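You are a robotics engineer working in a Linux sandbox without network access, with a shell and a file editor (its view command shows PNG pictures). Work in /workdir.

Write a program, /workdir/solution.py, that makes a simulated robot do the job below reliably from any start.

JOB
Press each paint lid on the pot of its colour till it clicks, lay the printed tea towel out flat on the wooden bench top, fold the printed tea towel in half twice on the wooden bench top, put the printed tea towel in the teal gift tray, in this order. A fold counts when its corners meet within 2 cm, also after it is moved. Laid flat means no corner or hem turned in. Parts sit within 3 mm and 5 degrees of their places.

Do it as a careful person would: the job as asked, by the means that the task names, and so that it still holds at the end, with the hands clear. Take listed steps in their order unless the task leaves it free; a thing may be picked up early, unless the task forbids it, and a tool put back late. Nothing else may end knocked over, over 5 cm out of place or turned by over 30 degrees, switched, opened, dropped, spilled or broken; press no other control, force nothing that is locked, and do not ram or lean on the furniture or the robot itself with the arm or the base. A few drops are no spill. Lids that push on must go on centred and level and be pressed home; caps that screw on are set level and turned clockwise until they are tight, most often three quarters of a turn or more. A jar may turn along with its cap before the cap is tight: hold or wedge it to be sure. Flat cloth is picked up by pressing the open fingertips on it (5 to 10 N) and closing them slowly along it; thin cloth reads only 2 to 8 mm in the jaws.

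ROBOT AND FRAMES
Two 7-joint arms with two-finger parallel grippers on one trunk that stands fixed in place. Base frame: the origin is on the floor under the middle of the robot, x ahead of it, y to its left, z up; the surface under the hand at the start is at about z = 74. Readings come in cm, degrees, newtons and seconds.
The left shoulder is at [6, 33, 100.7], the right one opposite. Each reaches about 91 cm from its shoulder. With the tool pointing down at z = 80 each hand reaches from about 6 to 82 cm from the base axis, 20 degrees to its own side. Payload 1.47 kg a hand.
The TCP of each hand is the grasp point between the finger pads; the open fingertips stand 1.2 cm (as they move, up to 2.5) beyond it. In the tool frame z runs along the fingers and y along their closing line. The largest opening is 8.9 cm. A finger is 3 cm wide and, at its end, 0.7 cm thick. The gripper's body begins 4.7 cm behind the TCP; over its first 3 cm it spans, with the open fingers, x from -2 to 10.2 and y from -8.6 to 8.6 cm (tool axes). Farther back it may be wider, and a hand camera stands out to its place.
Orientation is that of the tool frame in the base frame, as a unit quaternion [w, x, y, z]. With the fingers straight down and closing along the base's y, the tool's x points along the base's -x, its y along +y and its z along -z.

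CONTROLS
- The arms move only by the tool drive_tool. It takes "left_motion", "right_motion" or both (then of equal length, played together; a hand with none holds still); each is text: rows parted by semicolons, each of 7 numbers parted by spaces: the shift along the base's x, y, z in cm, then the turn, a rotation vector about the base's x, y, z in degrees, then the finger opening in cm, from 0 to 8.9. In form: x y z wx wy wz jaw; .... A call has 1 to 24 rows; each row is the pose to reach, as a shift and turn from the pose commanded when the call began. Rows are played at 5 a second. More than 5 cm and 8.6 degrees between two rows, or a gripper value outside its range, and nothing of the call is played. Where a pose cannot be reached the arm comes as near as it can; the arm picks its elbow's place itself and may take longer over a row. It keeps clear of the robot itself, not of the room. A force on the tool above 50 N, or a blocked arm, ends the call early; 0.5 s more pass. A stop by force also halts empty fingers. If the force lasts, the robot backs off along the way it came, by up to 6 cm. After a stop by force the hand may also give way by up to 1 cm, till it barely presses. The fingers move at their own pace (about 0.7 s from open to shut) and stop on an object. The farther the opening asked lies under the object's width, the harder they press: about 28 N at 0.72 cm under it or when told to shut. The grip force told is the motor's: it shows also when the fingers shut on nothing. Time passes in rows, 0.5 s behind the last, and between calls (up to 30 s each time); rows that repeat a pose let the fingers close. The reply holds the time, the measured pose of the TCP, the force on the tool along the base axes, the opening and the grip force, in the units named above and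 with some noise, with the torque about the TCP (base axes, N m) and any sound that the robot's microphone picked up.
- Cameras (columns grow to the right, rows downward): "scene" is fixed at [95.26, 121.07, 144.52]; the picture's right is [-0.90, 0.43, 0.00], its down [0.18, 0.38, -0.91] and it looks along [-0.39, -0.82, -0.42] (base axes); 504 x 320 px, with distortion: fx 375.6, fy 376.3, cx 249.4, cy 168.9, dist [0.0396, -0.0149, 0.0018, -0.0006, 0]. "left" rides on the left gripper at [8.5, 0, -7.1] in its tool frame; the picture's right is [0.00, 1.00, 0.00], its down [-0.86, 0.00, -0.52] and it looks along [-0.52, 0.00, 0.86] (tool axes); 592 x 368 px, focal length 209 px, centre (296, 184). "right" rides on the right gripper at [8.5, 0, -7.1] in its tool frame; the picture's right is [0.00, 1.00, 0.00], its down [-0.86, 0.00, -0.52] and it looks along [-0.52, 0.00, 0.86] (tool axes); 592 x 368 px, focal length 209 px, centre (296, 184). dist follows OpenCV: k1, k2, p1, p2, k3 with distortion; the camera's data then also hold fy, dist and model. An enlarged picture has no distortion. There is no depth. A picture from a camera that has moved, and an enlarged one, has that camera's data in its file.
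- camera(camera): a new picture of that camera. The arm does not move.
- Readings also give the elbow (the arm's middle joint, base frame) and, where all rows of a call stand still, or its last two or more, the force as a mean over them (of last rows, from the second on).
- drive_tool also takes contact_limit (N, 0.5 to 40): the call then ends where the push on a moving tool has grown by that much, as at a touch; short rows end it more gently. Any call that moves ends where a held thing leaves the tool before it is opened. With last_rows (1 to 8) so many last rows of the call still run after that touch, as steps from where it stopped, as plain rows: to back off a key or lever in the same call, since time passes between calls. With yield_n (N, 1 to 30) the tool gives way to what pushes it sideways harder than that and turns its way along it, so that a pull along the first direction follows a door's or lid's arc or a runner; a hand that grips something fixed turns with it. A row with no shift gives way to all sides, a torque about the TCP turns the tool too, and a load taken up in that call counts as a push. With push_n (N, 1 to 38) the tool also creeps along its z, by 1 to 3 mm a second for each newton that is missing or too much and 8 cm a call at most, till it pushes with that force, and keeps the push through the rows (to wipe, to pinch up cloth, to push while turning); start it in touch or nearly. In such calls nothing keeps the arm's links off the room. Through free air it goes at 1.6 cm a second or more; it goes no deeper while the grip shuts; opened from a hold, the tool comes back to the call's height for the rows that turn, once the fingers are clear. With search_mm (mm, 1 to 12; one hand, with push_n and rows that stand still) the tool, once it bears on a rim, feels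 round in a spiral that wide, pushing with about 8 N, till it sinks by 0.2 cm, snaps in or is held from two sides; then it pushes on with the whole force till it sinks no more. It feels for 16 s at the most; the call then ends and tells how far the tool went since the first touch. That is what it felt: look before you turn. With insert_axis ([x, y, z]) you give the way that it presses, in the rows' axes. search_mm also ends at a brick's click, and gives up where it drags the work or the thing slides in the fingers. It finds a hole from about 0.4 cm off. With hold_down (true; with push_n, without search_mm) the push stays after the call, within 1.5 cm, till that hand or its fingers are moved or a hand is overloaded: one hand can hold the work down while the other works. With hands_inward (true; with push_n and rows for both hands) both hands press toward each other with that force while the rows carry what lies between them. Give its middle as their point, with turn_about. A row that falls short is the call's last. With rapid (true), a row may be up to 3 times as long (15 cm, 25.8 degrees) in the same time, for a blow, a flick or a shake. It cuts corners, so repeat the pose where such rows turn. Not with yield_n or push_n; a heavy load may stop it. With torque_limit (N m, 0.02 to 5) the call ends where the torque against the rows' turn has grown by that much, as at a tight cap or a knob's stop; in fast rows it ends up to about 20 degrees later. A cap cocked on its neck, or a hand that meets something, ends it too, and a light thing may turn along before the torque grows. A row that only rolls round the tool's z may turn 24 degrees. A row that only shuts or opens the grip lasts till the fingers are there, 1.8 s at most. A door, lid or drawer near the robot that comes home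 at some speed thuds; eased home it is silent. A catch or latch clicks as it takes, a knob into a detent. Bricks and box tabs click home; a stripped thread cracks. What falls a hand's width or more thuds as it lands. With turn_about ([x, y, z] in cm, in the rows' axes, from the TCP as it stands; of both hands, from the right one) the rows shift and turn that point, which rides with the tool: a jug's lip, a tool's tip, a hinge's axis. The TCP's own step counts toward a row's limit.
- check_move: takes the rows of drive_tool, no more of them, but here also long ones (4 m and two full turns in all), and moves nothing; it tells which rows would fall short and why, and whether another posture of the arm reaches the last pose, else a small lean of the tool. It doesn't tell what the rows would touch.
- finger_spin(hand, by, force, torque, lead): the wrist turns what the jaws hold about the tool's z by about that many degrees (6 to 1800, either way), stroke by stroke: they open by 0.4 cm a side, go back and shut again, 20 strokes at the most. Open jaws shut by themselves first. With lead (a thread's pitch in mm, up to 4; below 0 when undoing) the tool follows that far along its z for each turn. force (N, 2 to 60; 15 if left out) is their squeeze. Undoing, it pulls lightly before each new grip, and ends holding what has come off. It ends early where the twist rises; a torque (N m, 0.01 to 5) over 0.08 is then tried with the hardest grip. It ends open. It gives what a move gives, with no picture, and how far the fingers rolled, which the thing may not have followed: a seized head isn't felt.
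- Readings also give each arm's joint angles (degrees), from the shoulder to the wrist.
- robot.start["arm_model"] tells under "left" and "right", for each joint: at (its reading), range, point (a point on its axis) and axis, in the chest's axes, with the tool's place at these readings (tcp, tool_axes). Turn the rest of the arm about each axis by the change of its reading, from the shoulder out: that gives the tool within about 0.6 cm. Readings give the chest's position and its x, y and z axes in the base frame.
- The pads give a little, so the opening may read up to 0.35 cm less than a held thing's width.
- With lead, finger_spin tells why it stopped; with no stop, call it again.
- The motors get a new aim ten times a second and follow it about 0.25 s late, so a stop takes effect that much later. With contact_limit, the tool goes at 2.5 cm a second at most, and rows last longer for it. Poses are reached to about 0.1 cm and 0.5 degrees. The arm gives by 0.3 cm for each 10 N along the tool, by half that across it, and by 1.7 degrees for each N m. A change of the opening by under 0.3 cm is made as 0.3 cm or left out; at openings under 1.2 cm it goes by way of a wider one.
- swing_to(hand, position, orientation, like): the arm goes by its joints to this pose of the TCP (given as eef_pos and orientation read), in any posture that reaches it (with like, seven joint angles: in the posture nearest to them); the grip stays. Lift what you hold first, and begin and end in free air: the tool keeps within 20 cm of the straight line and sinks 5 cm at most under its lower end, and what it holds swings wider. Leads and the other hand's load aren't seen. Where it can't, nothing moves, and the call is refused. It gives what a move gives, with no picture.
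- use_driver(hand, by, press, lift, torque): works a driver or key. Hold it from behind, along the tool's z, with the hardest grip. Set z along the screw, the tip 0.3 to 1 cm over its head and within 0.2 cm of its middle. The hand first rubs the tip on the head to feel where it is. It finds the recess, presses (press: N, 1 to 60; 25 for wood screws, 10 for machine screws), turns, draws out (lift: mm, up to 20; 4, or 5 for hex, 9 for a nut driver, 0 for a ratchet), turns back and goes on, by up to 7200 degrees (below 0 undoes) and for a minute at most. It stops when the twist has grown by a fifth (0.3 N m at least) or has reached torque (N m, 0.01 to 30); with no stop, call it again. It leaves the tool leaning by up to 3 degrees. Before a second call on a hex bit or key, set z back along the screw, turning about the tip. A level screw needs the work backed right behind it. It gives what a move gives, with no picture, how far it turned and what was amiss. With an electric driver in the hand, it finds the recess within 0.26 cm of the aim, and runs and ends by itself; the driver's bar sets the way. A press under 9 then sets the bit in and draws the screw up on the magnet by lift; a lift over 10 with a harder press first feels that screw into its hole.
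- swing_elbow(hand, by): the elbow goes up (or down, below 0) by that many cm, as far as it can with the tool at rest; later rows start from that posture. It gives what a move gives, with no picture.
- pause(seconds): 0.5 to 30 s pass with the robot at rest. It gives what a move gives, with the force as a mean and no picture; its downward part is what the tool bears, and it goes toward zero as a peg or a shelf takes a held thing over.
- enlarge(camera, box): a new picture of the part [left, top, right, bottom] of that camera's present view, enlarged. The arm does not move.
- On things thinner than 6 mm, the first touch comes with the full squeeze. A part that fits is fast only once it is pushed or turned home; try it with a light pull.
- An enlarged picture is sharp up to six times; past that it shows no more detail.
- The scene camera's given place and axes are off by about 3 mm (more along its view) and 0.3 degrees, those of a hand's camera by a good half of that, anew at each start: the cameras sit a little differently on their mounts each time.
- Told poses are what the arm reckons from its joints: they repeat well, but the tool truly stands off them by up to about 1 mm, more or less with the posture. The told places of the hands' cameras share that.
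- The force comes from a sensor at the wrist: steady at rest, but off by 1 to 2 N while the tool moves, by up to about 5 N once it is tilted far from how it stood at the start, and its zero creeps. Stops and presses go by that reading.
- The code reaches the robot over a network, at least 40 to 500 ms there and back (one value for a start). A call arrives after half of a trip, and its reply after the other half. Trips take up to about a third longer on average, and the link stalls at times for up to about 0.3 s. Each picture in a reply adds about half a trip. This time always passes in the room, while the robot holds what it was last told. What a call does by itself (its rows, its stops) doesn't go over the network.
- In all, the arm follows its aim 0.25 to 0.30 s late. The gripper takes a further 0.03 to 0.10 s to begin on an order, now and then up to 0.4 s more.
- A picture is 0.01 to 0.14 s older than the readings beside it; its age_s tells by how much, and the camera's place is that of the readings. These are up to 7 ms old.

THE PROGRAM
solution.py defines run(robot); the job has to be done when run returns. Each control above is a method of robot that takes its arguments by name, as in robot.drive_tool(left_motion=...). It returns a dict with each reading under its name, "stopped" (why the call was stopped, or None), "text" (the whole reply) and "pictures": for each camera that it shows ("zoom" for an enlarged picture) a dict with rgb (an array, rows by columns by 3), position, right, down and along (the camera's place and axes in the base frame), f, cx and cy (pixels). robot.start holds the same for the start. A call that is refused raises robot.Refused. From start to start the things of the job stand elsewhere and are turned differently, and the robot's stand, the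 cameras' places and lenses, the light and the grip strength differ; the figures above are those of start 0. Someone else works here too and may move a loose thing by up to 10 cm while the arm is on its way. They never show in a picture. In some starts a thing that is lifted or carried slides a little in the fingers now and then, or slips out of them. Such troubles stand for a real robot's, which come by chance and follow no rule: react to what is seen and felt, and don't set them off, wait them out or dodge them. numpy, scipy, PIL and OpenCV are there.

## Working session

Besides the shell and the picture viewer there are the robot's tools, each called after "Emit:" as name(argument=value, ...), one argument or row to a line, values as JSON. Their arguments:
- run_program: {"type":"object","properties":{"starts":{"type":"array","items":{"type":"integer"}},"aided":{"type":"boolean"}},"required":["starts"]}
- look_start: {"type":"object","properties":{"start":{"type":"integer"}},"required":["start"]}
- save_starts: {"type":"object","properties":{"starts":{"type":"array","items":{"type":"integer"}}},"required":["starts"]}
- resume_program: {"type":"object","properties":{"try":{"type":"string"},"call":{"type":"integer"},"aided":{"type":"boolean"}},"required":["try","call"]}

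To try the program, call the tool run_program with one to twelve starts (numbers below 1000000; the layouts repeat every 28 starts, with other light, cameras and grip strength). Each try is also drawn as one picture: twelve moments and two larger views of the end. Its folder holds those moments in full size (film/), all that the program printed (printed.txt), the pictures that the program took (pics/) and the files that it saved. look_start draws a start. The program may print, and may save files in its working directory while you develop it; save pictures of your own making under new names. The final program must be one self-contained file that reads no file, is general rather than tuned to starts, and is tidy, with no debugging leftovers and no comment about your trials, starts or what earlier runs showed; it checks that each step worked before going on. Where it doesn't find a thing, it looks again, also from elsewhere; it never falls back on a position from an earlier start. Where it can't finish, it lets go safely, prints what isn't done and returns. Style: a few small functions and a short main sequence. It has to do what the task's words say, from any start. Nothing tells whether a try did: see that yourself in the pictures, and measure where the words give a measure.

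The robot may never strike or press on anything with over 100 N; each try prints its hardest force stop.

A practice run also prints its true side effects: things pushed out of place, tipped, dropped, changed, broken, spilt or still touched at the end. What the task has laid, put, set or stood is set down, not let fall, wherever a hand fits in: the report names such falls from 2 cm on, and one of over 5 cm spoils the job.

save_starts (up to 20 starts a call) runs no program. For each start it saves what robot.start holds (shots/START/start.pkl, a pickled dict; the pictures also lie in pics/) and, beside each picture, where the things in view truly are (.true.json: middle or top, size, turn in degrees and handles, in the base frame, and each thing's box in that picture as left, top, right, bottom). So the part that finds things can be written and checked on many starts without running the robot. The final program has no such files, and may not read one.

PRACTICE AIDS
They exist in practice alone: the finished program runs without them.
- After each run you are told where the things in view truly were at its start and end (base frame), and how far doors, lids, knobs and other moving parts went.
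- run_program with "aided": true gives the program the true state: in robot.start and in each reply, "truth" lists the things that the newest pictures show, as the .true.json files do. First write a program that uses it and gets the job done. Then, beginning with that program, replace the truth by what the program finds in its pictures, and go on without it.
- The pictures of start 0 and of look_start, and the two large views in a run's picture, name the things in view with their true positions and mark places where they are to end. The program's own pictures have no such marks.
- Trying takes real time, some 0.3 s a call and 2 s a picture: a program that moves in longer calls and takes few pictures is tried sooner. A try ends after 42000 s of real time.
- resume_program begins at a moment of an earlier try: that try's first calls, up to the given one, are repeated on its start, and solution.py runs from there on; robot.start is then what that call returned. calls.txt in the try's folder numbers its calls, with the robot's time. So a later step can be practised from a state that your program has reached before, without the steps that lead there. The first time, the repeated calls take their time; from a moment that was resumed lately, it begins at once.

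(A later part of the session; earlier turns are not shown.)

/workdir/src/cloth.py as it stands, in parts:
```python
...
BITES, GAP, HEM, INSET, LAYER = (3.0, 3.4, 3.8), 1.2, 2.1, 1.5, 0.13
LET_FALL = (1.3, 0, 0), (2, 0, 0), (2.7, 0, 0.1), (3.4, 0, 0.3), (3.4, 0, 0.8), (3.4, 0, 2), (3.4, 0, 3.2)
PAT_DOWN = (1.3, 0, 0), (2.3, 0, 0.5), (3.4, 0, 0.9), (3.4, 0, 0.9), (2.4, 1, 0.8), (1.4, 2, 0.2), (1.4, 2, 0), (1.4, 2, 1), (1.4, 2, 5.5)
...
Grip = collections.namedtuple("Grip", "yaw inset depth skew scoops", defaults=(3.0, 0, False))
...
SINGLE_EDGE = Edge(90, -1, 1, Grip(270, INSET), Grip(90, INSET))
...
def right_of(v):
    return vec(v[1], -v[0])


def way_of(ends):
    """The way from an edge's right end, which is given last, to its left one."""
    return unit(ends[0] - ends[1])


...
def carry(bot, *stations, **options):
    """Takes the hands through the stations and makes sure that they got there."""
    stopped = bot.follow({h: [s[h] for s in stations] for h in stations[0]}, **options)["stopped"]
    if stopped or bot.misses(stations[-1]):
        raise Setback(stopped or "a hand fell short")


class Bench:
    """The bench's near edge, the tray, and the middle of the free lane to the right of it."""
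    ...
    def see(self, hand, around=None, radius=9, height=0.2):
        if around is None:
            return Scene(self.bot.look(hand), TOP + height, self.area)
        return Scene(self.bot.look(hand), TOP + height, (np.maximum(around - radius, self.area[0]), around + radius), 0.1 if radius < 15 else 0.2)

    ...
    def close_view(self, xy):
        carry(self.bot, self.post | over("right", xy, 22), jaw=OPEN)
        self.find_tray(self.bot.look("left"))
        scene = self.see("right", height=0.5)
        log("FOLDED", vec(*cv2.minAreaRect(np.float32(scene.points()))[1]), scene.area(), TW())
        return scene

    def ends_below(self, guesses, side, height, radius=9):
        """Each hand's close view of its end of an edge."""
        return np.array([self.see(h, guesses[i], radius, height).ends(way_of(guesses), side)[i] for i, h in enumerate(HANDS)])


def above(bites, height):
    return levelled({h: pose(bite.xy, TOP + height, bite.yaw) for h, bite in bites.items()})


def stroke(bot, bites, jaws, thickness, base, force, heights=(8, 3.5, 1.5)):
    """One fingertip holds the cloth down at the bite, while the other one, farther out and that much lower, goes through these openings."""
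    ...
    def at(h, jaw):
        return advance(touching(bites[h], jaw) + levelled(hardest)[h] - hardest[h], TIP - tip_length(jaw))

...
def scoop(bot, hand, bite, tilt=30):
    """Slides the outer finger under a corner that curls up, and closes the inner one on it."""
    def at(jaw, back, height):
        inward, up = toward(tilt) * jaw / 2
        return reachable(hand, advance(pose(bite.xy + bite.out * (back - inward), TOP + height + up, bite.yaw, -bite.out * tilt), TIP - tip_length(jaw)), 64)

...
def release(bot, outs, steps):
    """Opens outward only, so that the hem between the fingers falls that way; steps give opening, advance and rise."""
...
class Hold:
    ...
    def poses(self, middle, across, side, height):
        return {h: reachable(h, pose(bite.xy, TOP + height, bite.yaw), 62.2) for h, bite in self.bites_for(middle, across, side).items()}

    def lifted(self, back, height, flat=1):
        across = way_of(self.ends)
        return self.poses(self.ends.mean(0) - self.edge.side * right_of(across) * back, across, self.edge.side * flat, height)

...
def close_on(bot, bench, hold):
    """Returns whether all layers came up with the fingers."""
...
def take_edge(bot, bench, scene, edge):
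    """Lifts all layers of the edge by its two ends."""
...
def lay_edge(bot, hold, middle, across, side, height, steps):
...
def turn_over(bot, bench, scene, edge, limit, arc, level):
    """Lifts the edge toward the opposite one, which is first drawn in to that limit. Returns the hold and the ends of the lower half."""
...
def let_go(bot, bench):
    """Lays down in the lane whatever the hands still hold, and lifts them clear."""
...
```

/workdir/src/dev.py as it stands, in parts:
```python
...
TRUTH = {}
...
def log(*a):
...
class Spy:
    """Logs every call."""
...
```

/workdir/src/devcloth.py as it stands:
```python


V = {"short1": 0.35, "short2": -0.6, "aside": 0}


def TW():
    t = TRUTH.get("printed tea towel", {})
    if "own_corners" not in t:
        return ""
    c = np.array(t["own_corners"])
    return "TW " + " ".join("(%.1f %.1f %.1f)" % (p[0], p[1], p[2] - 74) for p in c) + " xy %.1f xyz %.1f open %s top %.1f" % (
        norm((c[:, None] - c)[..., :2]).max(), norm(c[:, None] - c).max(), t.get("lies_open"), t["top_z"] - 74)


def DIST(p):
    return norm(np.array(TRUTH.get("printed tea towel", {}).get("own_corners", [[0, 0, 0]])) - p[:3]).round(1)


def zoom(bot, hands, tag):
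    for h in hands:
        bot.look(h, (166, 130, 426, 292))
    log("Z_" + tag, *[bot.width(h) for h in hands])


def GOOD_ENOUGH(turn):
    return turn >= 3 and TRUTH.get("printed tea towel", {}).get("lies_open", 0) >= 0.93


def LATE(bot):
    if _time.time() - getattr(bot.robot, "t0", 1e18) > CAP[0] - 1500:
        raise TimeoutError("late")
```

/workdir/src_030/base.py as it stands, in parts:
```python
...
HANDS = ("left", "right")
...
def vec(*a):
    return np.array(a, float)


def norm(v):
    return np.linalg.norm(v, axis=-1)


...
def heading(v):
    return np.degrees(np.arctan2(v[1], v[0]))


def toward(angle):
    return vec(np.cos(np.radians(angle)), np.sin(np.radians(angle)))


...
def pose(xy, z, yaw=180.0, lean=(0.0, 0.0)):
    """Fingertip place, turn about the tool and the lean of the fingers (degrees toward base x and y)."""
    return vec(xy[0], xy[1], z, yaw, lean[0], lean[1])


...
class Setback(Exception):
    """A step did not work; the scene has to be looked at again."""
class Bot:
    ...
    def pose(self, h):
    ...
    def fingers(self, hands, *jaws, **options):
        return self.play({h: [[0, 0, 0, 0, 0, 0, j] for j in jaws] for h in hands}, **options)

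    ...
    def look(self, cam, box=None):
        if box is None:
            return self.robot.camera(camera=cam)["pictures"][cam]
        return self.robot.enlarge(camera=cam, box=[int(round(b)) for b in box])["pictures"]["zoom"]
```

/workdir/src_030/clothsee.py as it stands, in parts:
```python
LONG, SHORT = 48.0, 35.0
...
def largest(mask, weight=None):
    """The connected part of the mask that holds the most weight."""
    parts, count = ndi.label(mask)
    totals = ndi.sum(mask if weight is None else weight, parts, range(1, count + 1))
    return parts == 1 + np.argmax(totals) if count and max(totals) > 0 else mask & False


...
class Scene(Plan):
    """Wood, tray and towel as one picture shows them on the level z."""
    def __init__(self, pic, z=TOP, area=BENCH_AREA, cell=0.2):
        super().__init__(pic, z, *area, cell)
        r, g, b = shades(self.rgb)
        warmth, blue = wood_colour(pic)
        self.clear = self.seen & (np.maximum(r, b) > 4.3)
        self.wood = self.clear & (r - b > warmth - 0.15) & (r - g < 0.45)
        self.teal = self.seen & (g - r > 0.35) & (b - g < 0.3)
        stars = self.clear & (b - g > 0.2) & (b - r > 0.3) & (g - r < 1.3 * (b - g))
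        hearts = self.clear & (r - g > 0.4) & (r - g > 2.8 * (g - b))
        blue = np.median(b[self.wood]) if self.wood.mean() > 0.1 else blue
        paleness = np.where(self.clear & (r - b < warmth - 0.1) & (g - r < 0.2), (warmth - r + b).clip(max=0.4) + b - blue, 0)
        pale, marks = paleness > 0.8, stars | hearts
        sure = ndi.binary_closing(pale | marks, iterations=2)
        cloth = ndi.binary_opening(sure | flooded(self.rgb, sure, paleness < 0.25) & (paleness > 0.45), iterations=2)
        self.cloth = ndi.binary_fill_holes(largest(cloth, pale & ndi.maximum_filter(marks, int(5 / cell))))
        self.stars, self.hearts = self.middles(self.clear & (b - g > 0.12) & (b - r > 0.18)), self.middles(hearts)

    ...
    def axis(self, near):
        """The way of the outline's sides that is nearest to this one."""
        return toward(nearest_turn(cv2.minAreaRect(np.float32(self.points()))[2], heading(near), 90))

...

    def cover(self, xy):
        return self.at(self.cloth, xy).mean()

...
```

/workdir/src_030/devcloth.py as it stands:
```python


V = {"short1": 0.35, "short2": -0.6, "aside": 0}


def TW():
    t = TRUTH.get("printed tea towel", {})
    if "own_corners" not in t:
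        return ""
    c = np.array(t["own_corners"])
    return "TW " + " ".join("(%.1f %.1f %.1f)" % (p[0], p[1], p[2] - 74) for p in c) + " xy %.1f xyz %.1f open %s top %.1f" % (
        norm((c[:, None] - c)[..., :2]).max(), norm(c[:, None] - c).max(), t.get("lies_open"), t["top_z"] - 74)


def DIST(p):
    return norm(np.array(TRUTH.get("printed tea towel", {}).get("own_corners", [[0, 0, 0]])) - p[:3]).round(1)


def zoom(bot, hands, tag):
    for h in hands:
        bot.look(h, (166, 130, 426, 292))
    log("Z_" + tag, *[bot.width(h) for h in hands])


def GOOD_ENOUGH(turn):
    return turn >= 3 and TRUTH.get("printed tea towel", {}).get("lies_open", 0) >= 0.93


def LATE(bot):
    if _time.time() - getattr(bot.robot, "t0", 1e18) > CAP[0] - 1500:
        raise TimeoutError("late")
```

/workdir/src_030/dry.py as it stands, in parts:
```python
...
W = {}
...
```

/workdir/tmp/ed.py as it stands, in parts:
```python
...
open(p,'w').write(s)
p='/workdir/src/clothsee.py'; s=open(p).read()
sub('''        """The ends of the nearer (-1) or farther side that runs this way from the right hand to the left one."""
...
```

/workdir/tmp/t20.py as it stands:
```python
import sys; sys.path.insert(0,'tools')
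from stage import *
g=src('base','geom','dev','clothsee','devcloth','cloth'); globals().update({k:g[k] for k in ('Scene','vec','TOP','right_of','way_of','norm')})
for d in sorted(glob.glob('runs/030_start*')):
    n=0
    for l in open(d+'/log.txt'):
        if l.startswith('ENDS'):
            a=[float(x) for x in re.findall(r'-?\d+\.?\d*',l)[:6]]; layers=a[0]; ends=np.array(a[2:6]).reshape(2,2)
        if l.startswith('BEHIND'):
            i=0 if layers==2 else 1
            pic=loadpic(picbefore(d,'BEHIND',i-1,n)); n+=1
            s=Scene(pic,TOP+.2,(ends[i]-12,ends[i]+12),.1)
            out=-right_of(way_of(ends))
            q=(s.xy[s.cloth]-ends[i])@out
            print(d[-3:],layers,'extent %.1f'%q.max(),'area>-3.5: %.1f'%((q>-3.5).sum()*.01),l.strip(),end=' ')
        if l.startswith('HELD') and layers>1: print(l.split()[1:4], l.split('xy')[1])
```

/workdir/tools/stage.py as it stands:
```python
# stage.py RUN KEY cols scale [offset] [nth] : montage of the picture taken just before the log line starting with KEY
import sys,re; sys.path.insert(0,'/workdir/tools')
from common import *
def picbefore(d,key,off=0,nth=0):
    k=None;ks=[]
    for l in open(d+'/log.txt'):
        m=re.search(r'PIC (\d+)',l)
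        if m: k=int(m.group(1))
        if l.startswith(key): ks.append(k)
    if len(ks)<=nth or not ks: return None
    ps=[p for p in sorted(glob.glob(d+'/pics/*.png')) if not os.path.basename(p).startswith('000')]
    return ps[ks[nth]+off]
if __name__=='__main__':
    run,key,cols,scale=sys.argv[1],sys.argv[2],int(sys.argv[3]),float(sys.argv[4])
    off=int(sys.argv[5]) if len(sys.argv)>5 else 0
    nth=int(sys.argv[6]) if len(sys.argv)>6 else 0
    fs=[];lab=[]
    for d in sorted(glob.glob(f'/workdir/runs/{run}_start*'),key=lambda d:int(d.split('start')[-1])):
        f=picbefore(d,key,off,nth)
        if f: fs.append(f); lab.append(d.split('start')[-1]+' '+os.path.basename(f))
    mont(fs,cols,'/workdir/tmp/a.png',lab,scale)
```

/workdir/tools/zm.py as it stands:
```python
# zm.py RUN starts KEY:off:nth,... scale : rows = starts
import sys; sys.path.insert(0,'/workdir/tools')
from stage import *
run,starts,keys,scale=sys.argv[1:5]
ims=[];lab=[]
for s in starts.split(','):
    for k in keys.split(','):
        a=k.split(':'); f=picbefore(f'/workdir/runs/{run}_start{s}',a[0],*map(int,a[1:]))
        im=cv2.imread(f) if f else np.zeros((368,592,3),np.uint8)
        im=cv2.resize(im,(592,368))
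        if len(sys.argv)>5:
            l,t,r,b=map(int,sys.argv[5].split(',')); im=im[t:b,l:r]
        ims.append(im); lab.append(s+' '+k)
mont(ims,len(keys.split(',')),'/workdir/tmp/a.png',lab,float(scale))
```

```bash
cd /workdir && cat tmp/ed.py && python - <<'E'
import re
p='src/clothsee.py'; s=open(p).read()
s=s.replace("""        self.cloth = ndi.binary_fill_holes(largest(cloth, pale & ndi.maximum_filter(marks, int(5 / cell))))
""","""        self.printed = pale & ndi.maximum_filter(marks, int(5 / cell))
        self.cloth = ndi.binary_fill_holes(largest(cloth, self.printed))
""")
open(p,'w').write(s)
E
sed -i 's/q=(s.xy\[s.cloth\]-ends\[i\])@out/q=(s.xy[s.cloth|s.printed]-ends[i])@out; print("%.1f"%(((s.cloth|s.printed)\&(norm(s.xy-ends[i]-2*way_of(ends)*(2*i-1))<4)).sum()*.01),end=" ")/' tmp/t20.py; python tmp/t20.py | cut -c1-60
```

```text
import re
p='/workdir/src/cloth.py'; s=open(p).read()
def sub(a,b):
    global s
    assert s.count(a)==1,(s.count(a),a); s=s.replace(a,b)
def block(a,b,new):
    global s
    i=s.index(a); j=s.index(b,i) if b else len(s); s=s[:i]+new+s[j:]
block('Edge = collections','def right_of','''Edge = collections.namedtuple("Edge", "way side layers left right")
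Grip = collections.namedtuple("Grip", "yaw inset depth skew scoops", defaults=(3.0, 0, False))
LOOSE_EDGES = [Edge(way, -1, 1, Grip(270, inset), Grip(yaw, 2.5)) for way, yaw in ((90, 90), (22, 270)) for inset in (2.5, 4.5)]
SINGLE_EDGE = Edge(90, -1, 1, Grip(270, INSET), Grip(90, INSET))
DOUBLE_EDGE = Edge(0, -1, 2, Grip(270, 0, 1.4, 45, True), Grip(270, 2.8, 3.2))
FOURFOLD_EDGE = Edge(180, -1, 4, Grip(90, 1.0, 4.0, 30), Grip(90, 0, 1.5, 45, True))


''')
sub('IN_FILE = {"left": 270.0, "right": 270.0}\n','')
sub('''    if len(poses) == 2 and poses["left"][0] > poses["right"][0] + 8:''','''    if len(poses) == 2 and poses["left"][0] > poses["right"][0] + 8:''')
sub('''    for _ in range(15):
        if stretch(hand, p) > limit:
            p += vec(0, 0, 0.04, 0, *(2 * way))''','''    for _ in range(15):
        if stretch(hand, p) > limit and way @ unit(p[:2] - SHOULDER[hand][:2]) > 0.3:
            p += vec(0, 0, 0.04, 0, *(2 * way))''')
block('def pair(','def over(','''def abreast(middle, height, span, yaws=FACING, across=Y):
    """Poses for both hands; across points from the right one to the left one."""
    return {h: reachable(h, pose(middle + SIDE[h] * across * span / 2, TOP + height, yaws[h] + heading(across) - 90)) for h in HANDS}


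''')
sub('''    def ends_below(self, guesses, across, side, radius=9):
        """Each hand's close view of its end of an edge, and the way from the right one to the left one."""
        seen = {h: self.see(h, xy, radius, 0.4).ends(across, side)[h] for h, xy in guesses.items()}
        return seen, unit(seen["left"] - seen["right"])
''','''    def ends_below(self, guesses, side, height, radius=9):
        """Each hand's close view of its end of an edge."""
        return np.array([self.see(h, guesses[i], radius, height).ends(way_of(guesses), side)[i] for i, h in enumerate(HANDS)])
''')
sub('def raised(p, by):','''def way_of(ends):
    """The way from an edge's right end, which is given last, to its left one."""
    return unit(ends[0] - ends[1])


def raised(p, by):''')
block('def release(','def grip_spots','''def scoop(bot, hand, bite, tilt=30):
    """Slides the outer finger under a corner that curls up, and closes the inner one on it."""
    def at(jaw, back, height):
        inward, up = toward(tilt) * jaw / 2
        return reachable(hand, advance(pose(bite.xy + bite.out * (back - inward), TOP + height + up, bite.yaw, -bite.out * tilt), TIP - tip_length(jaw)), 64)

    while tilt > 10 and norm(at(5, 2.7, 3)[4:] + bite.out * tilt) > 0:
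        tilt -= 2
    low = 0.07 + 0.7 * toward(tilt)[1]
    carry(bot, {hand: at(5, 2.7, 3)}, {hand: at(5, 2.7, 1)}, jaw=5)
    carry(bot, {hand: at(5, 2.7, low)}, {hand: at(5, 0, low)}, step=0.7)
    zoom(bot, [hand], "under")
    bot.play({hand: [[*(tcp(at(jaw, 0, low + 0.2 - jaw / 25)) - tcp(at(5, 0, low))), 0, 0, 0, jaw] for jaw in (*np.arange(5, 1.3, -0.5), 0.7, 0)]})
    zoom(bot, [hand], "scooped")


def release(bot, outs, steps):
    """Opens outward only, so that the hem between the fingers falls that way; steps give opening, advance and rise."""
    rows = {}
    for h, out in outs.items():
        way, back = rotation(bot.pose(h)).apply([[0, 1, 0], [0, 0, -1]])
        way, back = way * np.sign(way[:2] @ out), back if back[0] < 0 else vec(0, 0, 1)
        rows[h] = [[*(way * jaw / 2 + vec(*out, 0) * ahead + back * max(rise, -way[2] * jaw)), 0, 0, 0, jaw] for jaw, ahead, rise in steps]
    bot.play(rows)


''')
sub('''    for opening in (4.0, 5.5):
        if pinch(bot, bench, {hand: Bite(spot - toward(yaw + 90) * opening / 2, toward(yaw + 90), yaw)}, opening, 0, 0.3):''','''    out = toward(nearest_turn(yaw + 90, heading(spot - scene.points().mean(0)), 180))
    for opening, *touch in ((4.0, 0, 0.3, 7), (6.0, 0.25, 0, 12)):
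        if pinch(bot, bench, {hand: Bite(spot - out * opening / 2, out, yaw)}, opening, *touch):''')
block('def edge_bites(','def set_down','''class Hold:
    """The way both hands hold an edge of the towel, and where they have to be for any other place of it."""

    def __init__(self, edge, ends, deeper=0.0):
        self.edge, self.ends, self.deeper = edge, ends, deeper
        self.length = norm(ends[0] - ends[1])
        self.bites = self.bites_for(ends.mean(0), way_of(ends), edge.side)

    def bites_for(self, middle, across, side):
        """Side is 1 or -1 for an edge that lies facing to the right or left of its way, and 0 for one that the towel hangs from."""
        bites, turn = {}, nearest_turn(heading(across), self.edge.way) - 90
        for h, grip in zip(HANDS, self.edge[-2:]):
            out = toward(grip.skew) @ (side * right_of(across), SIDE[h] * across)
            xy = middle + SIDE[h] * across * (self.length / 2 - grip.inset) - out * (grip.depth + self.deeper)
            bites[h] = Bite(xy, out, grip.yaw + turn + side * SIDE[h] * grip.skew)
        return bites

    def poses(self, middle, across, side, height):
        return {h: reachable(h, pose(bite.xy, TOP + height, bite.yaw), 63.2) for h, bite in self.bites_for(middle, across, side).items()}

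    def lifted(self, back, height, flat=1):
        across = way_of(self.ends)
        return self.poses(self.ends.mean(0) - self.edge.side * right_of(across) * back, across, self.edge.side * flat, height)

    def possible(self, bench):
        return (way_of(self.ends) @ toward(self.edge.way) > 0.85 and 16.5 < norm(self.bites["left"].xy - self.bites["right"].xy) < SHORT
                and all(bench.has_room(bite, BITES[0] + GAP) and 22.5 < norm(bite.xy - SHOULDER[h][:2]) < 77 for h, bite in self.bites.items()))


def close_on(bot, bench, hold):
    """Returns whether all layers came up with the fingers."""
    thickness, force = {1: (LAYER, 7), 2: (0.22, 12), 4: (0.45, 10)}[hold.edge.layers]
    ploughing = {h: grip.depth + hold.deeper for h, grip in zip(HANDS, hold.edge[-2:]) if not grip.scoops}
    for h in set(HANDS) - set(ploughing):
        scoop(bot, h, hold.bites[h])
    stroke(bot, {h: hold.bites[h] for h in ploughing}, (*np.arange(max(ploughing.values()) + GAP, 1.3, -0.5), 0), thickness, 0, force)
    if hold.edge.layers == 1:
        carry(bot, above(hold.bites, 2.8), step=1.5)
        return min(map(bot.width, HANDS)) > 0.15
    carry(bot, hold.lifted(0, 2.5), hold.lifted(7, 6.5, 0.3), step=2)
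    spots = hold.ends - hold.edge.side * right_of(way_of(hold.ends)) * 1.5
    left = [bench.see(h, spots[i], 12).cover(np.linspace(spots[i], spots.mean(0))) for i, h in enumerate(HANDS)]
    log("BEHIND", np.array(left))
    return min(map(bot.width, HANDS)) > 0.15 and max(left) < 0.25


def take_edge(bot, bench, scene, edge):
    """Lifts all layers of the edge by its two ends."""
    hold = Hold(edge, scene.ends(scene.axis(toward(edge.way)), edge.side))
    for deeper in (0, 0.4, 0.8):
        carry(bot, above(hold.bites, 10), jaw=OPEN)
        hold = Hold(edge, bench.ends_below(hold.ends, edge.side, 0.4 if edge.layers == 1 else 1.1), deeper)
        log("ENDS", edge.layers, deeper, *hold.ends, TW())
        if not hold.possible(bench):
            raise Setback("the edge is out of shape")
        held = close_on(bot, bench, hold)
        zoom(bot, HANDS, "edge")
        log("HELD", held, *[bot.width(h) for h in HANDS], *[bot.pose(h)[:3] for h in HANDS], TW())
        if held:
            return hold
        carry(bot, hold.lifted(-0.3, 2), hold.lifted(-0.5, 0.3 + 0.1 * edge.layers), step=1.5)
        release(bot, {h: bite.out for h, bite in hold.bites.items()}, LET_FALL)
    raise Setback("the fingers did not get the whole edge")


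''')
sub('release(bot, way, PAT_DOWN)','release(bot, dict.fromkeys(HANDS, way), PAT_DOWN)')
block('        across = scene.axis(edge.across)\n        ends = scene.ends(across)','def flatten','''        across = scene.axis(toward(edge.way))
        ends = scene.ends(across)
        known = any(norm(c.xy - end) < 3 and abs(c.short @ across) > 0.8 for c in scene.corners(0.6) for end in ends)
        if known and Hold(edge, ends).possible(bench):
            return edge


''')
sub('edge and heading(edge.across)','edge and edge.way')
sub('if scene.lies_flat() and within_grasp(bench, SINGLE_EDGE, scene.ends(scene.axis(Y))):','if passes and scene.lies_flat() and Hold(SINGLE_EDGE, scene.ends(scene.axis(Y))).possible(bench):')
sub('''            comb_out(bot, bench, edge.yaws, pull_taut(bot, bench, edge.yaws, SHORT - sum(edge.insets.values()))[0])''','''            yaws = {"left": edge.left.yaw, "right": edge.right.yaw}
            comb_out(bot, bench, yaws, pull_taut(bot, bench, yaws, SHORT - edge.left.inset - edge.right.inset)[0])''')
block('def hang_up(','def let_go','''def lay_edge(bot, hold, middle, across, side, height, steps):
    bites = hold.bites_for(middle, across, side)
    set_down(bot, hold.poses(middle, across, side, height), side * right_of(across))
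    zoom(bot, HANDS, "down")
    log("DOWN", *[bot.pose(h)[:3] for h in HANDS], TW())
    release(bot, {h: bite.out for h, bite in bites.items()}, steps)
    zoom(bot, HANDS, "loose")
    log("LOOSE", TW())
    if hold.edge.layers > 1:
        stroke(bot, {h: b._replace(xy=b.xy - 2.8 * b.out) for h, b in bites.items()}, np.arange(1.3, 6, 0.5), -0.12, height - 0.35, 7, (4, 1.5))
    carry(bot, hold.poses(middle, across, side, 5), hold.poses(middle, across, side, 10))
    bot.look("left"); bot.look("right")
    log("LAID", TW())


def turn_over(bot, bench, scene, edge, limit, arc, level):
    """Lifts the edge toward the opposite one, which is first drawn in to that limit. Returns the hold and the ends of the lower half."""
    ends = scene.ends(scene.axis(toward(edge.way)), -edge.side)
    across, out = way_of(ends), right_of(toward(edge.way))
    hold = take_edge(bot, bench, scene, edge)
    ends = ends - out * max(0, ends.mean(0) @ out - limit)
    carry(bot, *(hold.poses(ends.mean(0) - right_of(across) * back, across, side, height) for back, height, side in arc), step=2.8)
    ends = bench.ends_below(ends, 1, level, 7.5)
    log("TAILS", *ends, norm(ends[0] - ends[1]) - hold.length, TW())
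    if abs(norm(ends[0] - ends[1]) - hold.length) > 3:
        raise Setback("the lower half is out of shape")
    return hold, ends


def fold_along(bot, bench, scene):
    """Turns the near half over onto the far one."""
    hold, ends = turn_over(bot, bench, scene, SINGLE_EDGE, max(bench.edge + 28, 55), ((29, 26, 0), (22, 20.5, 0), (14, 13, 0)), 0.4)
    across = way_of(ends)
    middle = ends.mean(0) + right_of(across) * V["short1"] + across * V["aside"]
    carry(bot, hold.poses(middle - right_of(across) * 6, across, 1, 7), step=2.8)
    lay_edge(bot, hold, middle, across, 1, 0.95, PAT_DOWN)
    return bench.close_view(middle - X * LONG / 4)


def fold_across(bot, bench, scene):
    """Turns the left half over onto the right one."""
    arc = (25, 13, 0), (16, 12, 0), (10, 9, 0.4), (6, 7, 0.7)
    hold, ends = turn_over(bot, bench, scene, V["double"], max(15, 35 - bench.tray[1]), arc, 1.1)
    across = way_of(ends)
    middle = ends[0] - across * hold.length / 2 + right_of(across) * V["short2"]
    lay_edge(bot, hold, middle, across, 1, 0.88, LET_FALL)
    return bench.close_view(middle + Y * SHORT / 4)


def put_in_tray(bot, bench, scene):
    """Lifts the folded towel by its open side, so that the corners are held together, and lays it in with its fold first."""
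    hold, across = take_edge(bot, bench, scene, V["fourfold"]), bench.tray_way
    start, angle, ahead = hold.ends.mean(0) + 9 * Y, heading(way_of(hold.ends)) % 360, right_of(across)
    carry(bot, *(hold.poses(start + (bench.tray + 9 * ahead - start) * k, toward(angle + (90 - angle) * k), 0, 20 + 2 * k) for k in np.linspace(0, 1, 6)), step=3.5)
    bot.look("scene"); bot.look("left"); bot.look("right"); log("HUNG", TW())
    carry(bot, *(hold.poses(bench.tray + ahead * x, across, side, height) for x, height, side in ((9, 15.5, 0), (7, 12.5, 0), (0, 8, -0.4))), step=2)
    lay_edge(bot, hold, bench.tray - 8.3 * ahead, across, -1, 1.3, LET_FALL)


''')
sub('''def pack_towel(''','''V.update(double=DOUBLE_EDGE, fourfold=FOURFOLD_EDGE)


def pack_towel(''')
open(p,'w').write(s)
p='/workdir/src/clothsee.py'; s=open(p).read()
sub('''        """The ends of the nearer (-1) or farther side that runs this way from the right hand to the left one."""
        return {h: self.corner(side * right_of(across), SIDE[h] * across) for h in HANDS}''','''        """The left and right end of the side that runs this way and faces to its left (-1) or right (1)."""
        return np.array([self.corner(side * right_of(across), SIDE[h] * across) for h in HANDS])''')
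sub('return self.cloth[norm(self.xy - xy) < 1.2].mean()','return self.at(self.cloth, xy).mean()')
open(p,'w').write(s)
p='/workdir/src/devcloth.py'; s=open(p).read()
block('V = {','\n\n\ndef TW','V = {"short1": 0.35, "short2": -0.6, "aside": 0}')
open(p,'w').write(s)
p='/workdir/src/e9.py'; s=open(p).read()
block('STARTS =','\ndef main','STARTS = [225, 228, 231, 237, 244, 248, 249, 251, 272, 279, 256, 276]\n')
block('    V.update(thick4','    log("VARIANT"','''    corner = [Grip(270, 1.5, 3.2), Grip(270, 0, 3.0, 45), Grip(270, 0, 1.4, 45, True), Grip(270, -0.9, 2.2, 70, True)][k % 4]
    if k % 4 == 3:
        corner = Grip(270, -1.9, 3.4, 70, True)
    V.update(double=DOUBLE_EDGE._replace(left=corner), short2=[0.1, -0.2, -0.6, -0.3][k % 4])
    if k % 4 < 2:
        V.update(fourfold=FOURFOLD_EDGE._replace(right=corner._replace(yaw=90)))
''')
open(p,'w').write(s)
p='/workdir/src/dry.py'; s=open(p).read()
block('        if W["n"] == 6:','def run','''        if W["n"] == 6:
            W["towel"] = vec(max(b.edge + 3, 26), b.lane - 17.5), X, Y, 49, 35.4
    if k == "ENDS" and W["n"] >= 6:
        W["m"] = W.get("m", 0) + 1
        x = max(b.edge + 28, 55) - 24.3
        if W["m"] == 1:
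            W["towel"] = vec(x, b.lane - 17.5), X, Y, 24.3, 35
        if W["m"] == 2:
            W["towel"] = W["towel"][:4] + (28,)
        if W["m"] == 3:
            W["towel"] = W["towel"][0] + (0, 8), X, Y, 24.3, 10
    if k == "HELD" and W.get("m") == 2:
        W["towel"] = vec(W["towel"][0][0], max(W["towel"][0][1], min(-15, b.tray[1] - 35))), X, Y, 24.3, 17.5


''')
open(p,'w').write(s)
0.0 225 2.0 extent -5.6 area>-3.5: 0.0 BEHIND [0.0, 0.0] ['T
0.0 225 4.0 extent -8.5 area>-3.5: 0.0 BEHIND [0.0, 0.0] ['T
0.0 228 2.0 extent -6.7 area>-3.5: 0.0 BEHIND [0.0, 0.0] ['T
16.8 228 4.0 extent 0.1 area>-3.5: 17.9 BEHIND [0.0, 0.0] ['
0.0 244 2.0 extent -5.6 area>-3.5: 0.0 BEHIND [0.0, 0.0] ['T
0.0 244 4.0 extent -8.1 area>-3.5: 0.0 BEHIND [0.0, 0.0] ['T
0.0 248 2.0 extent -7.2 area>-3.5: 0.0 BEHIND [0.0, 0.0] ['T
0.0 248 4.0 extent -5.3 area>-3.5: 0.0 BEHIND [0.0, 0.0] ['T
0.0 249 2.0 extent -4.7 area>-3.5: 0.0 BEHIND [0.0, 0.0] ['T
0.0 249 4.0 extent -6.7 area>-3.5: 0.0 BEHIND [0.0, 0.0] ['T
0.0 256 2.0 extent -5.5 area>-3.5: 0.0 BEHIND [0.0, 0.0] ['F
0.0 256 2.0 extent -5.0 area>-3.5: 0.0 BEHIND [0.0, 0.0] ['T
25.2 256 4.0 extent 1.3 area>-3.5: 44.6 BEHIND [0.0, 0.78] [
0.0 272 2.0 extent -7.2 area>-3.5: 0.0 BEHIND [0.0, 0.0] ['T
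0.0 272 4.0 extent -8.0 area>-3.5: 0.0 BEHIND [0.0, 0.0] ['T
0.0 276 2.0 extent -6.2 area>-3.5: 0.0 BEHIND [0.0, 0.0] ['T
22.6 276 4.0 extent 0.3 area>-3.5: 28.3 BEHIND [0.0, 0.58] [
16.5 276 4.0 extent 0.6 area>-3.5: 15.5 BEHIND [0.0, 0.26] [
15.2 276 4.0 extent 0.3 area>-3.5: 27.1 BEHIND [0.0, 0.0] ['
0.0 279 2.0 extent -6.8 area>-3.5: 0.0 BEHIND [0.0, 0.0] ['T
9.6 279 4.0 extent -0.4 area>-3.5: 9.8 BEHIND [0.0, 0.0] ['T
```

```bash
cd /workdir && python tools/zm.py 030 225,272,249 ENDS:-1:3,ENDS:0:3,HUNG:-2:0,END\ :0:0 0.75
```

```text
(no output)
```

View /workdir/tmp/a.png

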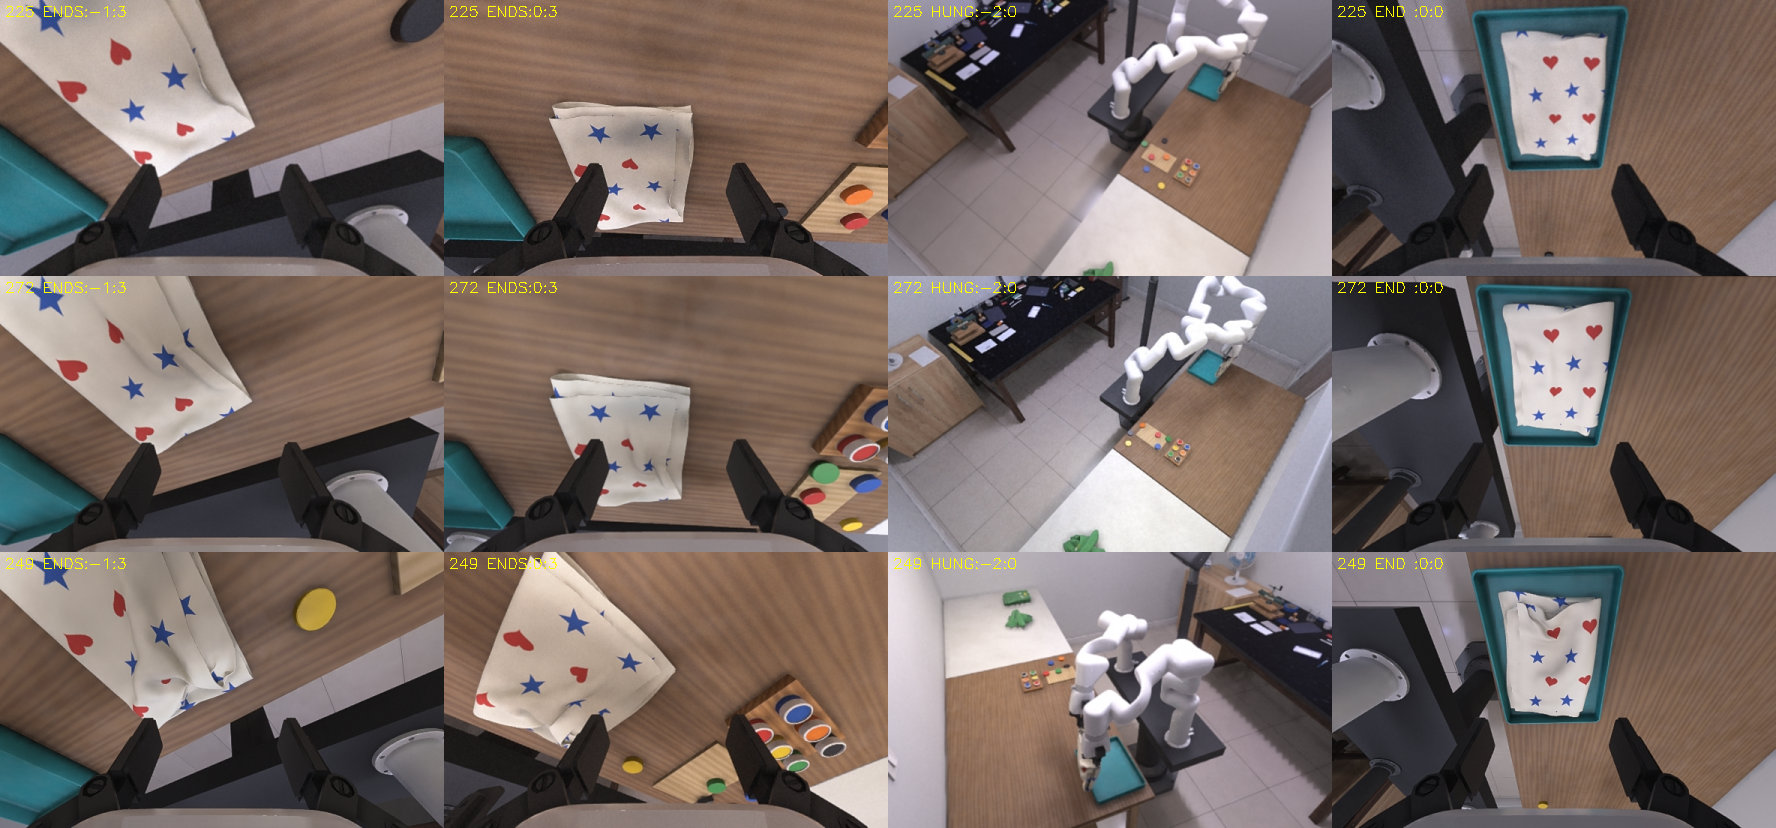

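```bash
cd /workdir && head -9 tmp/ed.py | head -8 > tmp/edlib.py && cat > tmp/ed.py <<'E'
exec(open('/workdir/tmp/edlib.py').read())
sub('"yaw inset depth skew scoops", defaults=(3.0, 0, False))','"yaw inset depth skew", defaults=(3.0, 0))')
sub('Grip(270, 0, 1.4, 45, True)','Grip(270, INSET, 2.2)')
sub('Grip(90, 0, 1.5, 45, True)','Grip(90, INSET, 2.6)')
block('def scoop(','def release(','')
block('def close_on(','def take_edge(','''def close_on(bot, bench, hold):
    """Returns whether all layers came up with the fingers."""
    thickness, force = {1: (LAYER, 7), 2: (0.23, 12), 4: (0.46, 10)}[hold.edge.layers]
    opening = max(hold.edge.left.depth, hold.edge.right.depth) + hold.deeper + GAP
    stroke(bot, hold.bites, (*np.arange(opening, 1.3 if hold.edge.layers == 1 else 0.9, -0.5), 0), thickness, 0, force)
    if hold.edge.layers == 1:
        carry(bot, above(hold.bites, 2.8), step=1.5)
        return min(map(bot.width, HANDS)) > 0.15
    far = np.argmax(hold.ends[:, 0])
    zoom(bot, [HANDS[far]], "shut")
    log("SHUT", bot.pose(HANDS[far])[:3], TW())
    carry(bot, hold.lifted(0, 2.5), hold.lifted(7, 6.5, 0.3), step=2)
    behind = bench.see(HANDS[far], hold.ends[far], 12).cover(hold.ends[far] - 2 * X, 4)
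    log("BEHIND", behind)
    return min(map(bot.width, HANDS)) > 0.15 and behind < 0.06


''')
block('def turn_over(','def let_go','''def turn_over(bot, bench, scene, edge, low, high, arc, level):
    """Lifts the edge toward the opposite one, whose middle is first drawn within these bounds. Returns the hold and the ends of the lower half."""
    ends = scene.ends(scene.axis(toward(edge.way)), -edge.side)
    across, hold = way_of(ends), take_edge(bot, bench, scene, edge)
    ends += ends.mean(0).clip(low, high) - ends.mean(0)
    carry(bot, *(hold.poses(ends.mean(0) - right_of(across) * back, across, side, height) for back, height, side in arc), step=2.8)
    ends = bench.ends_below(ends, 1, level, 8.5)
    log("TAILS", *ends, norm(ends[0] - ends[1]) - hold.length, TW())
    if abs(norm(ends[0] - ends[1]) - hold.length) > 3:
        raise Setback("the lower half is out of shape")
    return hold, ends


def fold_along(bot, bench, scene):
    """Turns the near half over onto the far one."""
    arc = (29, 26, 0), (22, 20.5, 0), (14, 13, 0)
    hold, ends = turn_over(bot, bench, scene, SINGLE_EDGE, None, (max(bench.edge + 28, 55), bench.tray[1] - 40), arc, 0.4)
    ends += np.outer(V["beyond1"], right_of(way_of(ends)))
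    middle, across = ends.mean(0), way_of(ends)
    carry(bot, hold.poses(middle - right_of(across) * 6, across, 1, 7), step=2.8)
    lay_edge(bot, hold, middle, across, 1, 0.95, PAT_DOWN)
    return bench.close_view(middle - X * LONG / 4)


def fold_across(bot, bench, scene):
    """Turns the left half over onto the right one."""
    arc = (25, 13, 0), (16, 12, 0), (10, 9, 0.4), (6, 7, 0.7)
    hold, ends = turn_over(bot, bench, scene, V["double"], (0, min(-15, bench.tray[1] - 35)), None, arc, 1.1)
    across = way_of(ends)
    middle = ends[0] + across * (V["along2"] - hold.length / 2) + right_of(across) * V["beyond2"]
    lay_edge(bot, hold, middle, across, 1, 0.88, LET_FALL)
    return bench.close_view(middle + Y * SHORT / 4)


def put_in_tray(bot, bench, scene):
    """Lifts the folded towel by its open side, so that the corners are held together, and lays it in with its fold first."""
    hold, across, side = take_edge(bot, bench, scene, V["fourfold"]), bench.tray_way, V["side"]
    start, angle, out = hold.ends.mean(0) + 9 * Y, heading(way_of(hold.ends)) % 360, side * right_of(across)
    way = (0, 0.1, 11), (0.05, 0.25, 17), (0.2, 0.45, 21), (0.5, 0.7, 22), (1, 1, 22)
    carry(bot, *(hold.poses(start + (bench.tray - 9 * out - start) * gone, toward(angle + (90 - angle) * turned), 0, z) for gone, turned, z in way), step=3.5)
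    bot.look("scene"); bot.look("left"); bot.look("right"); log("HUNG", TW())
    carry(bot, *(hold.poses(bench.tray - out * back, across, side * flat, z) for back, z, flat in ((9, 15.5, 0), (7, 12.5, 0), (0, 8, 0.4))), step=2)
    lay_edge(bot, hold, bench.tray + 8.3 * out, across, side, 1.3, LET_FALL)


''')
open(p,'w').write(s)
p='/workdir/src/clothsee.py'; s=open(p).read()
sub('''    def cover(self, xy):
        return self.at(self.cloth, xy).mean()''','''    def cover(self, xy, radius):
        return (self.cloth | self.printed)[norm(self.xy - xy) < radius].mean()''')
open(p,'w').write(s)
p='/workdir/src/devcloth.py'; s=open(p).read()
block('V = {','\n\n\ndef TW','V = {"beyond1": (-0.35, 0.35), "beyond2": -0.3, "along2": 1.0, "side": -1}')
open(p,'w').write(s)
E
python tmp/ed.py && grep -n "def lay_edge" -A16 src/cloth.py | head -5; grep -E "^#1(6[2-9]|7[0-6]) " runs/030_start249/log.txt | grep t= | cut -c1-230
```

```text
423:def lay_edge(bot, hold, middle, across, side, height, steps):
424-    bites = hold.bites_for(middle, across, side)
425-    set_down(bot, hold.poses(middle, across, side, height), side * right_of(across))
426-    zoom(bot, HANDS, "down")
427-    log("DOWN", *[bot.pose(h)[:3] for h in HANDS], TW())
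#162 [3345] t=331.0  l n=23 [53.72, 47.19, 96.15, 90.08, 0.0, 0.0] F[0.1, -0.2, -0.5] w0.36 j7=-105 | r n=23 [53.7, 26.58, 96.07, 89.83, 13.8, 17.18] F[0.4, 0.8, 0.0] w0.25 j7=131 |   
#166 [3402] t=336.1  l n=10 [45.88, 47.2, 81.99, 79.7, 0.16, -0.01] F[-0.1, 0.1, -0.1] w0.36 j7=-119 | r n=10 [45.49, 26.35, 82.03, 109.82, 3.59, 4.91] F[0.6, 0.7, 0.0] w0.25 j7=118 |   
#167 [3443] t=339.6  l n=8 [39.6, 46.88, 75.3, 61.59, -0.04, -0.16] F[-0.8, -0.9, 1.8] w0.36 j7=-140 | r n=8 [37.83, 26.17, 75.45, 136.42, -0.36, 0.02] F[-0.4, 0.7, 3.0] w0.28 j7=97 |   
#170 [3488] t=343.4  l n=7 [38.1, 47.77, 78.44, 61.49, 0.06, -0.1] F[-0.2, -0.2, -0.1] w3.36 j7=-144 | r n=7 [36.67, 24.85, 78.54, 136.42, -0.32, 0.13] F[-0.1, 0.3, 0.0] w3.44 j7=97 |   
#173 [3498] t=346.4  l n=2 [41.54, 45.9, 76.41, 61.49, -2.39, 1.11] F[-0.3, -0.3, -0.2] w1.29 j7=-133 | r n=2 [39.26, 27.7, 76.45, 136.82, -1.48, -1.88] F[0.0, 0.4, 0.2] w1.32 j7=98 |   
#174 [3514] t=348.2  l n=4 [41.56, 45.95, 75.05, 61.49, -1.77, 0.95] F[0.8, -0.3, 2.0] w1.23 j7=-133 | r n=4 [39.3, 27.65, 75.0, 136.57, -1.55, -1.73] F[-0.3, 0.7, 2.2] w1.37 j7=98 |   
#175 [3556] t=351.6  l n=10 [39.58, 47.04, 74.52, 61.75, -1.22, 0.47] F[0.0, -1.2, 1.7] w5.80 j7=-137 | r n=10 [37.82, 26.0, 74.55, 136.21, -0.79, -1.04] F[0.7, 0.8, 2.6] w5.85 j7=97 |   
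#176 [3571] t=353.4  l n=3 [39.6, 46.94, 83.95, 61.34, 0.45, 0.14] F[-0.2, -0.2, -0.2] w5.77 j7=-144 | r n=3 [37.81, 26.1, 83.91, 136.82, -0.32, 0.13] F[-0.1, 0.4, 0.2] w5.80 j7=97 |   
```

```bash
cd /workdir; tools/mk.sh dry && for k in 7 23 13; do python tmp/t7.py $k | grep -E "WARN|DONE|Error|Setback|File"; done
(cat src/dry.py; cat <<'E'


def run(robot):
    try:
        bot = Bot(Spy(robot))
        W.update(xn=TRUTH["wooden bench top"]["top"][0] - 40, tray=vec(*TRUTH["towel tray"]["top"][:2]), n=10, m=10)
        W["towel"] = vec(*TRUTH["printed tea towel"]["centre"][:2]) - (10, 7), X, Y, 20, 14
        W["bench"] = b = Bench(bot)
        Scene.cover = lambda *a: 0
        for side, angle, dy in ((1, 13, -7), (-1, -8, 1)):
            V["side"] = side
            o = vec(max(b.edge + 28, 55) - 21, min(-15, b.tray[1] - 35) + dy)
            W["towel"] = o, toward(angle), toward(angle + 90), 24.3, 17.5
            try:
                put_in_tray(bot, b, b.close_view(o + (12, 9)))
                log("DONE", side)
            except Setback as e:
                log("SETBACK", side, e)
                let_go(bot, b)
    except Exception:
        log(_tb.format_exc())
E
) > src/e20.py; tools/mk.sh e20; for k in 20 25 7; do python tmp/t7.py $k | grep -E "WARN|DONE|Error|Setback|SETBACK|File"; done
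```

```text
DONE
DONE
DONE
DONE 1
DONE -1
DONE 1
DONE -1
DONE 1
DONE -1
```

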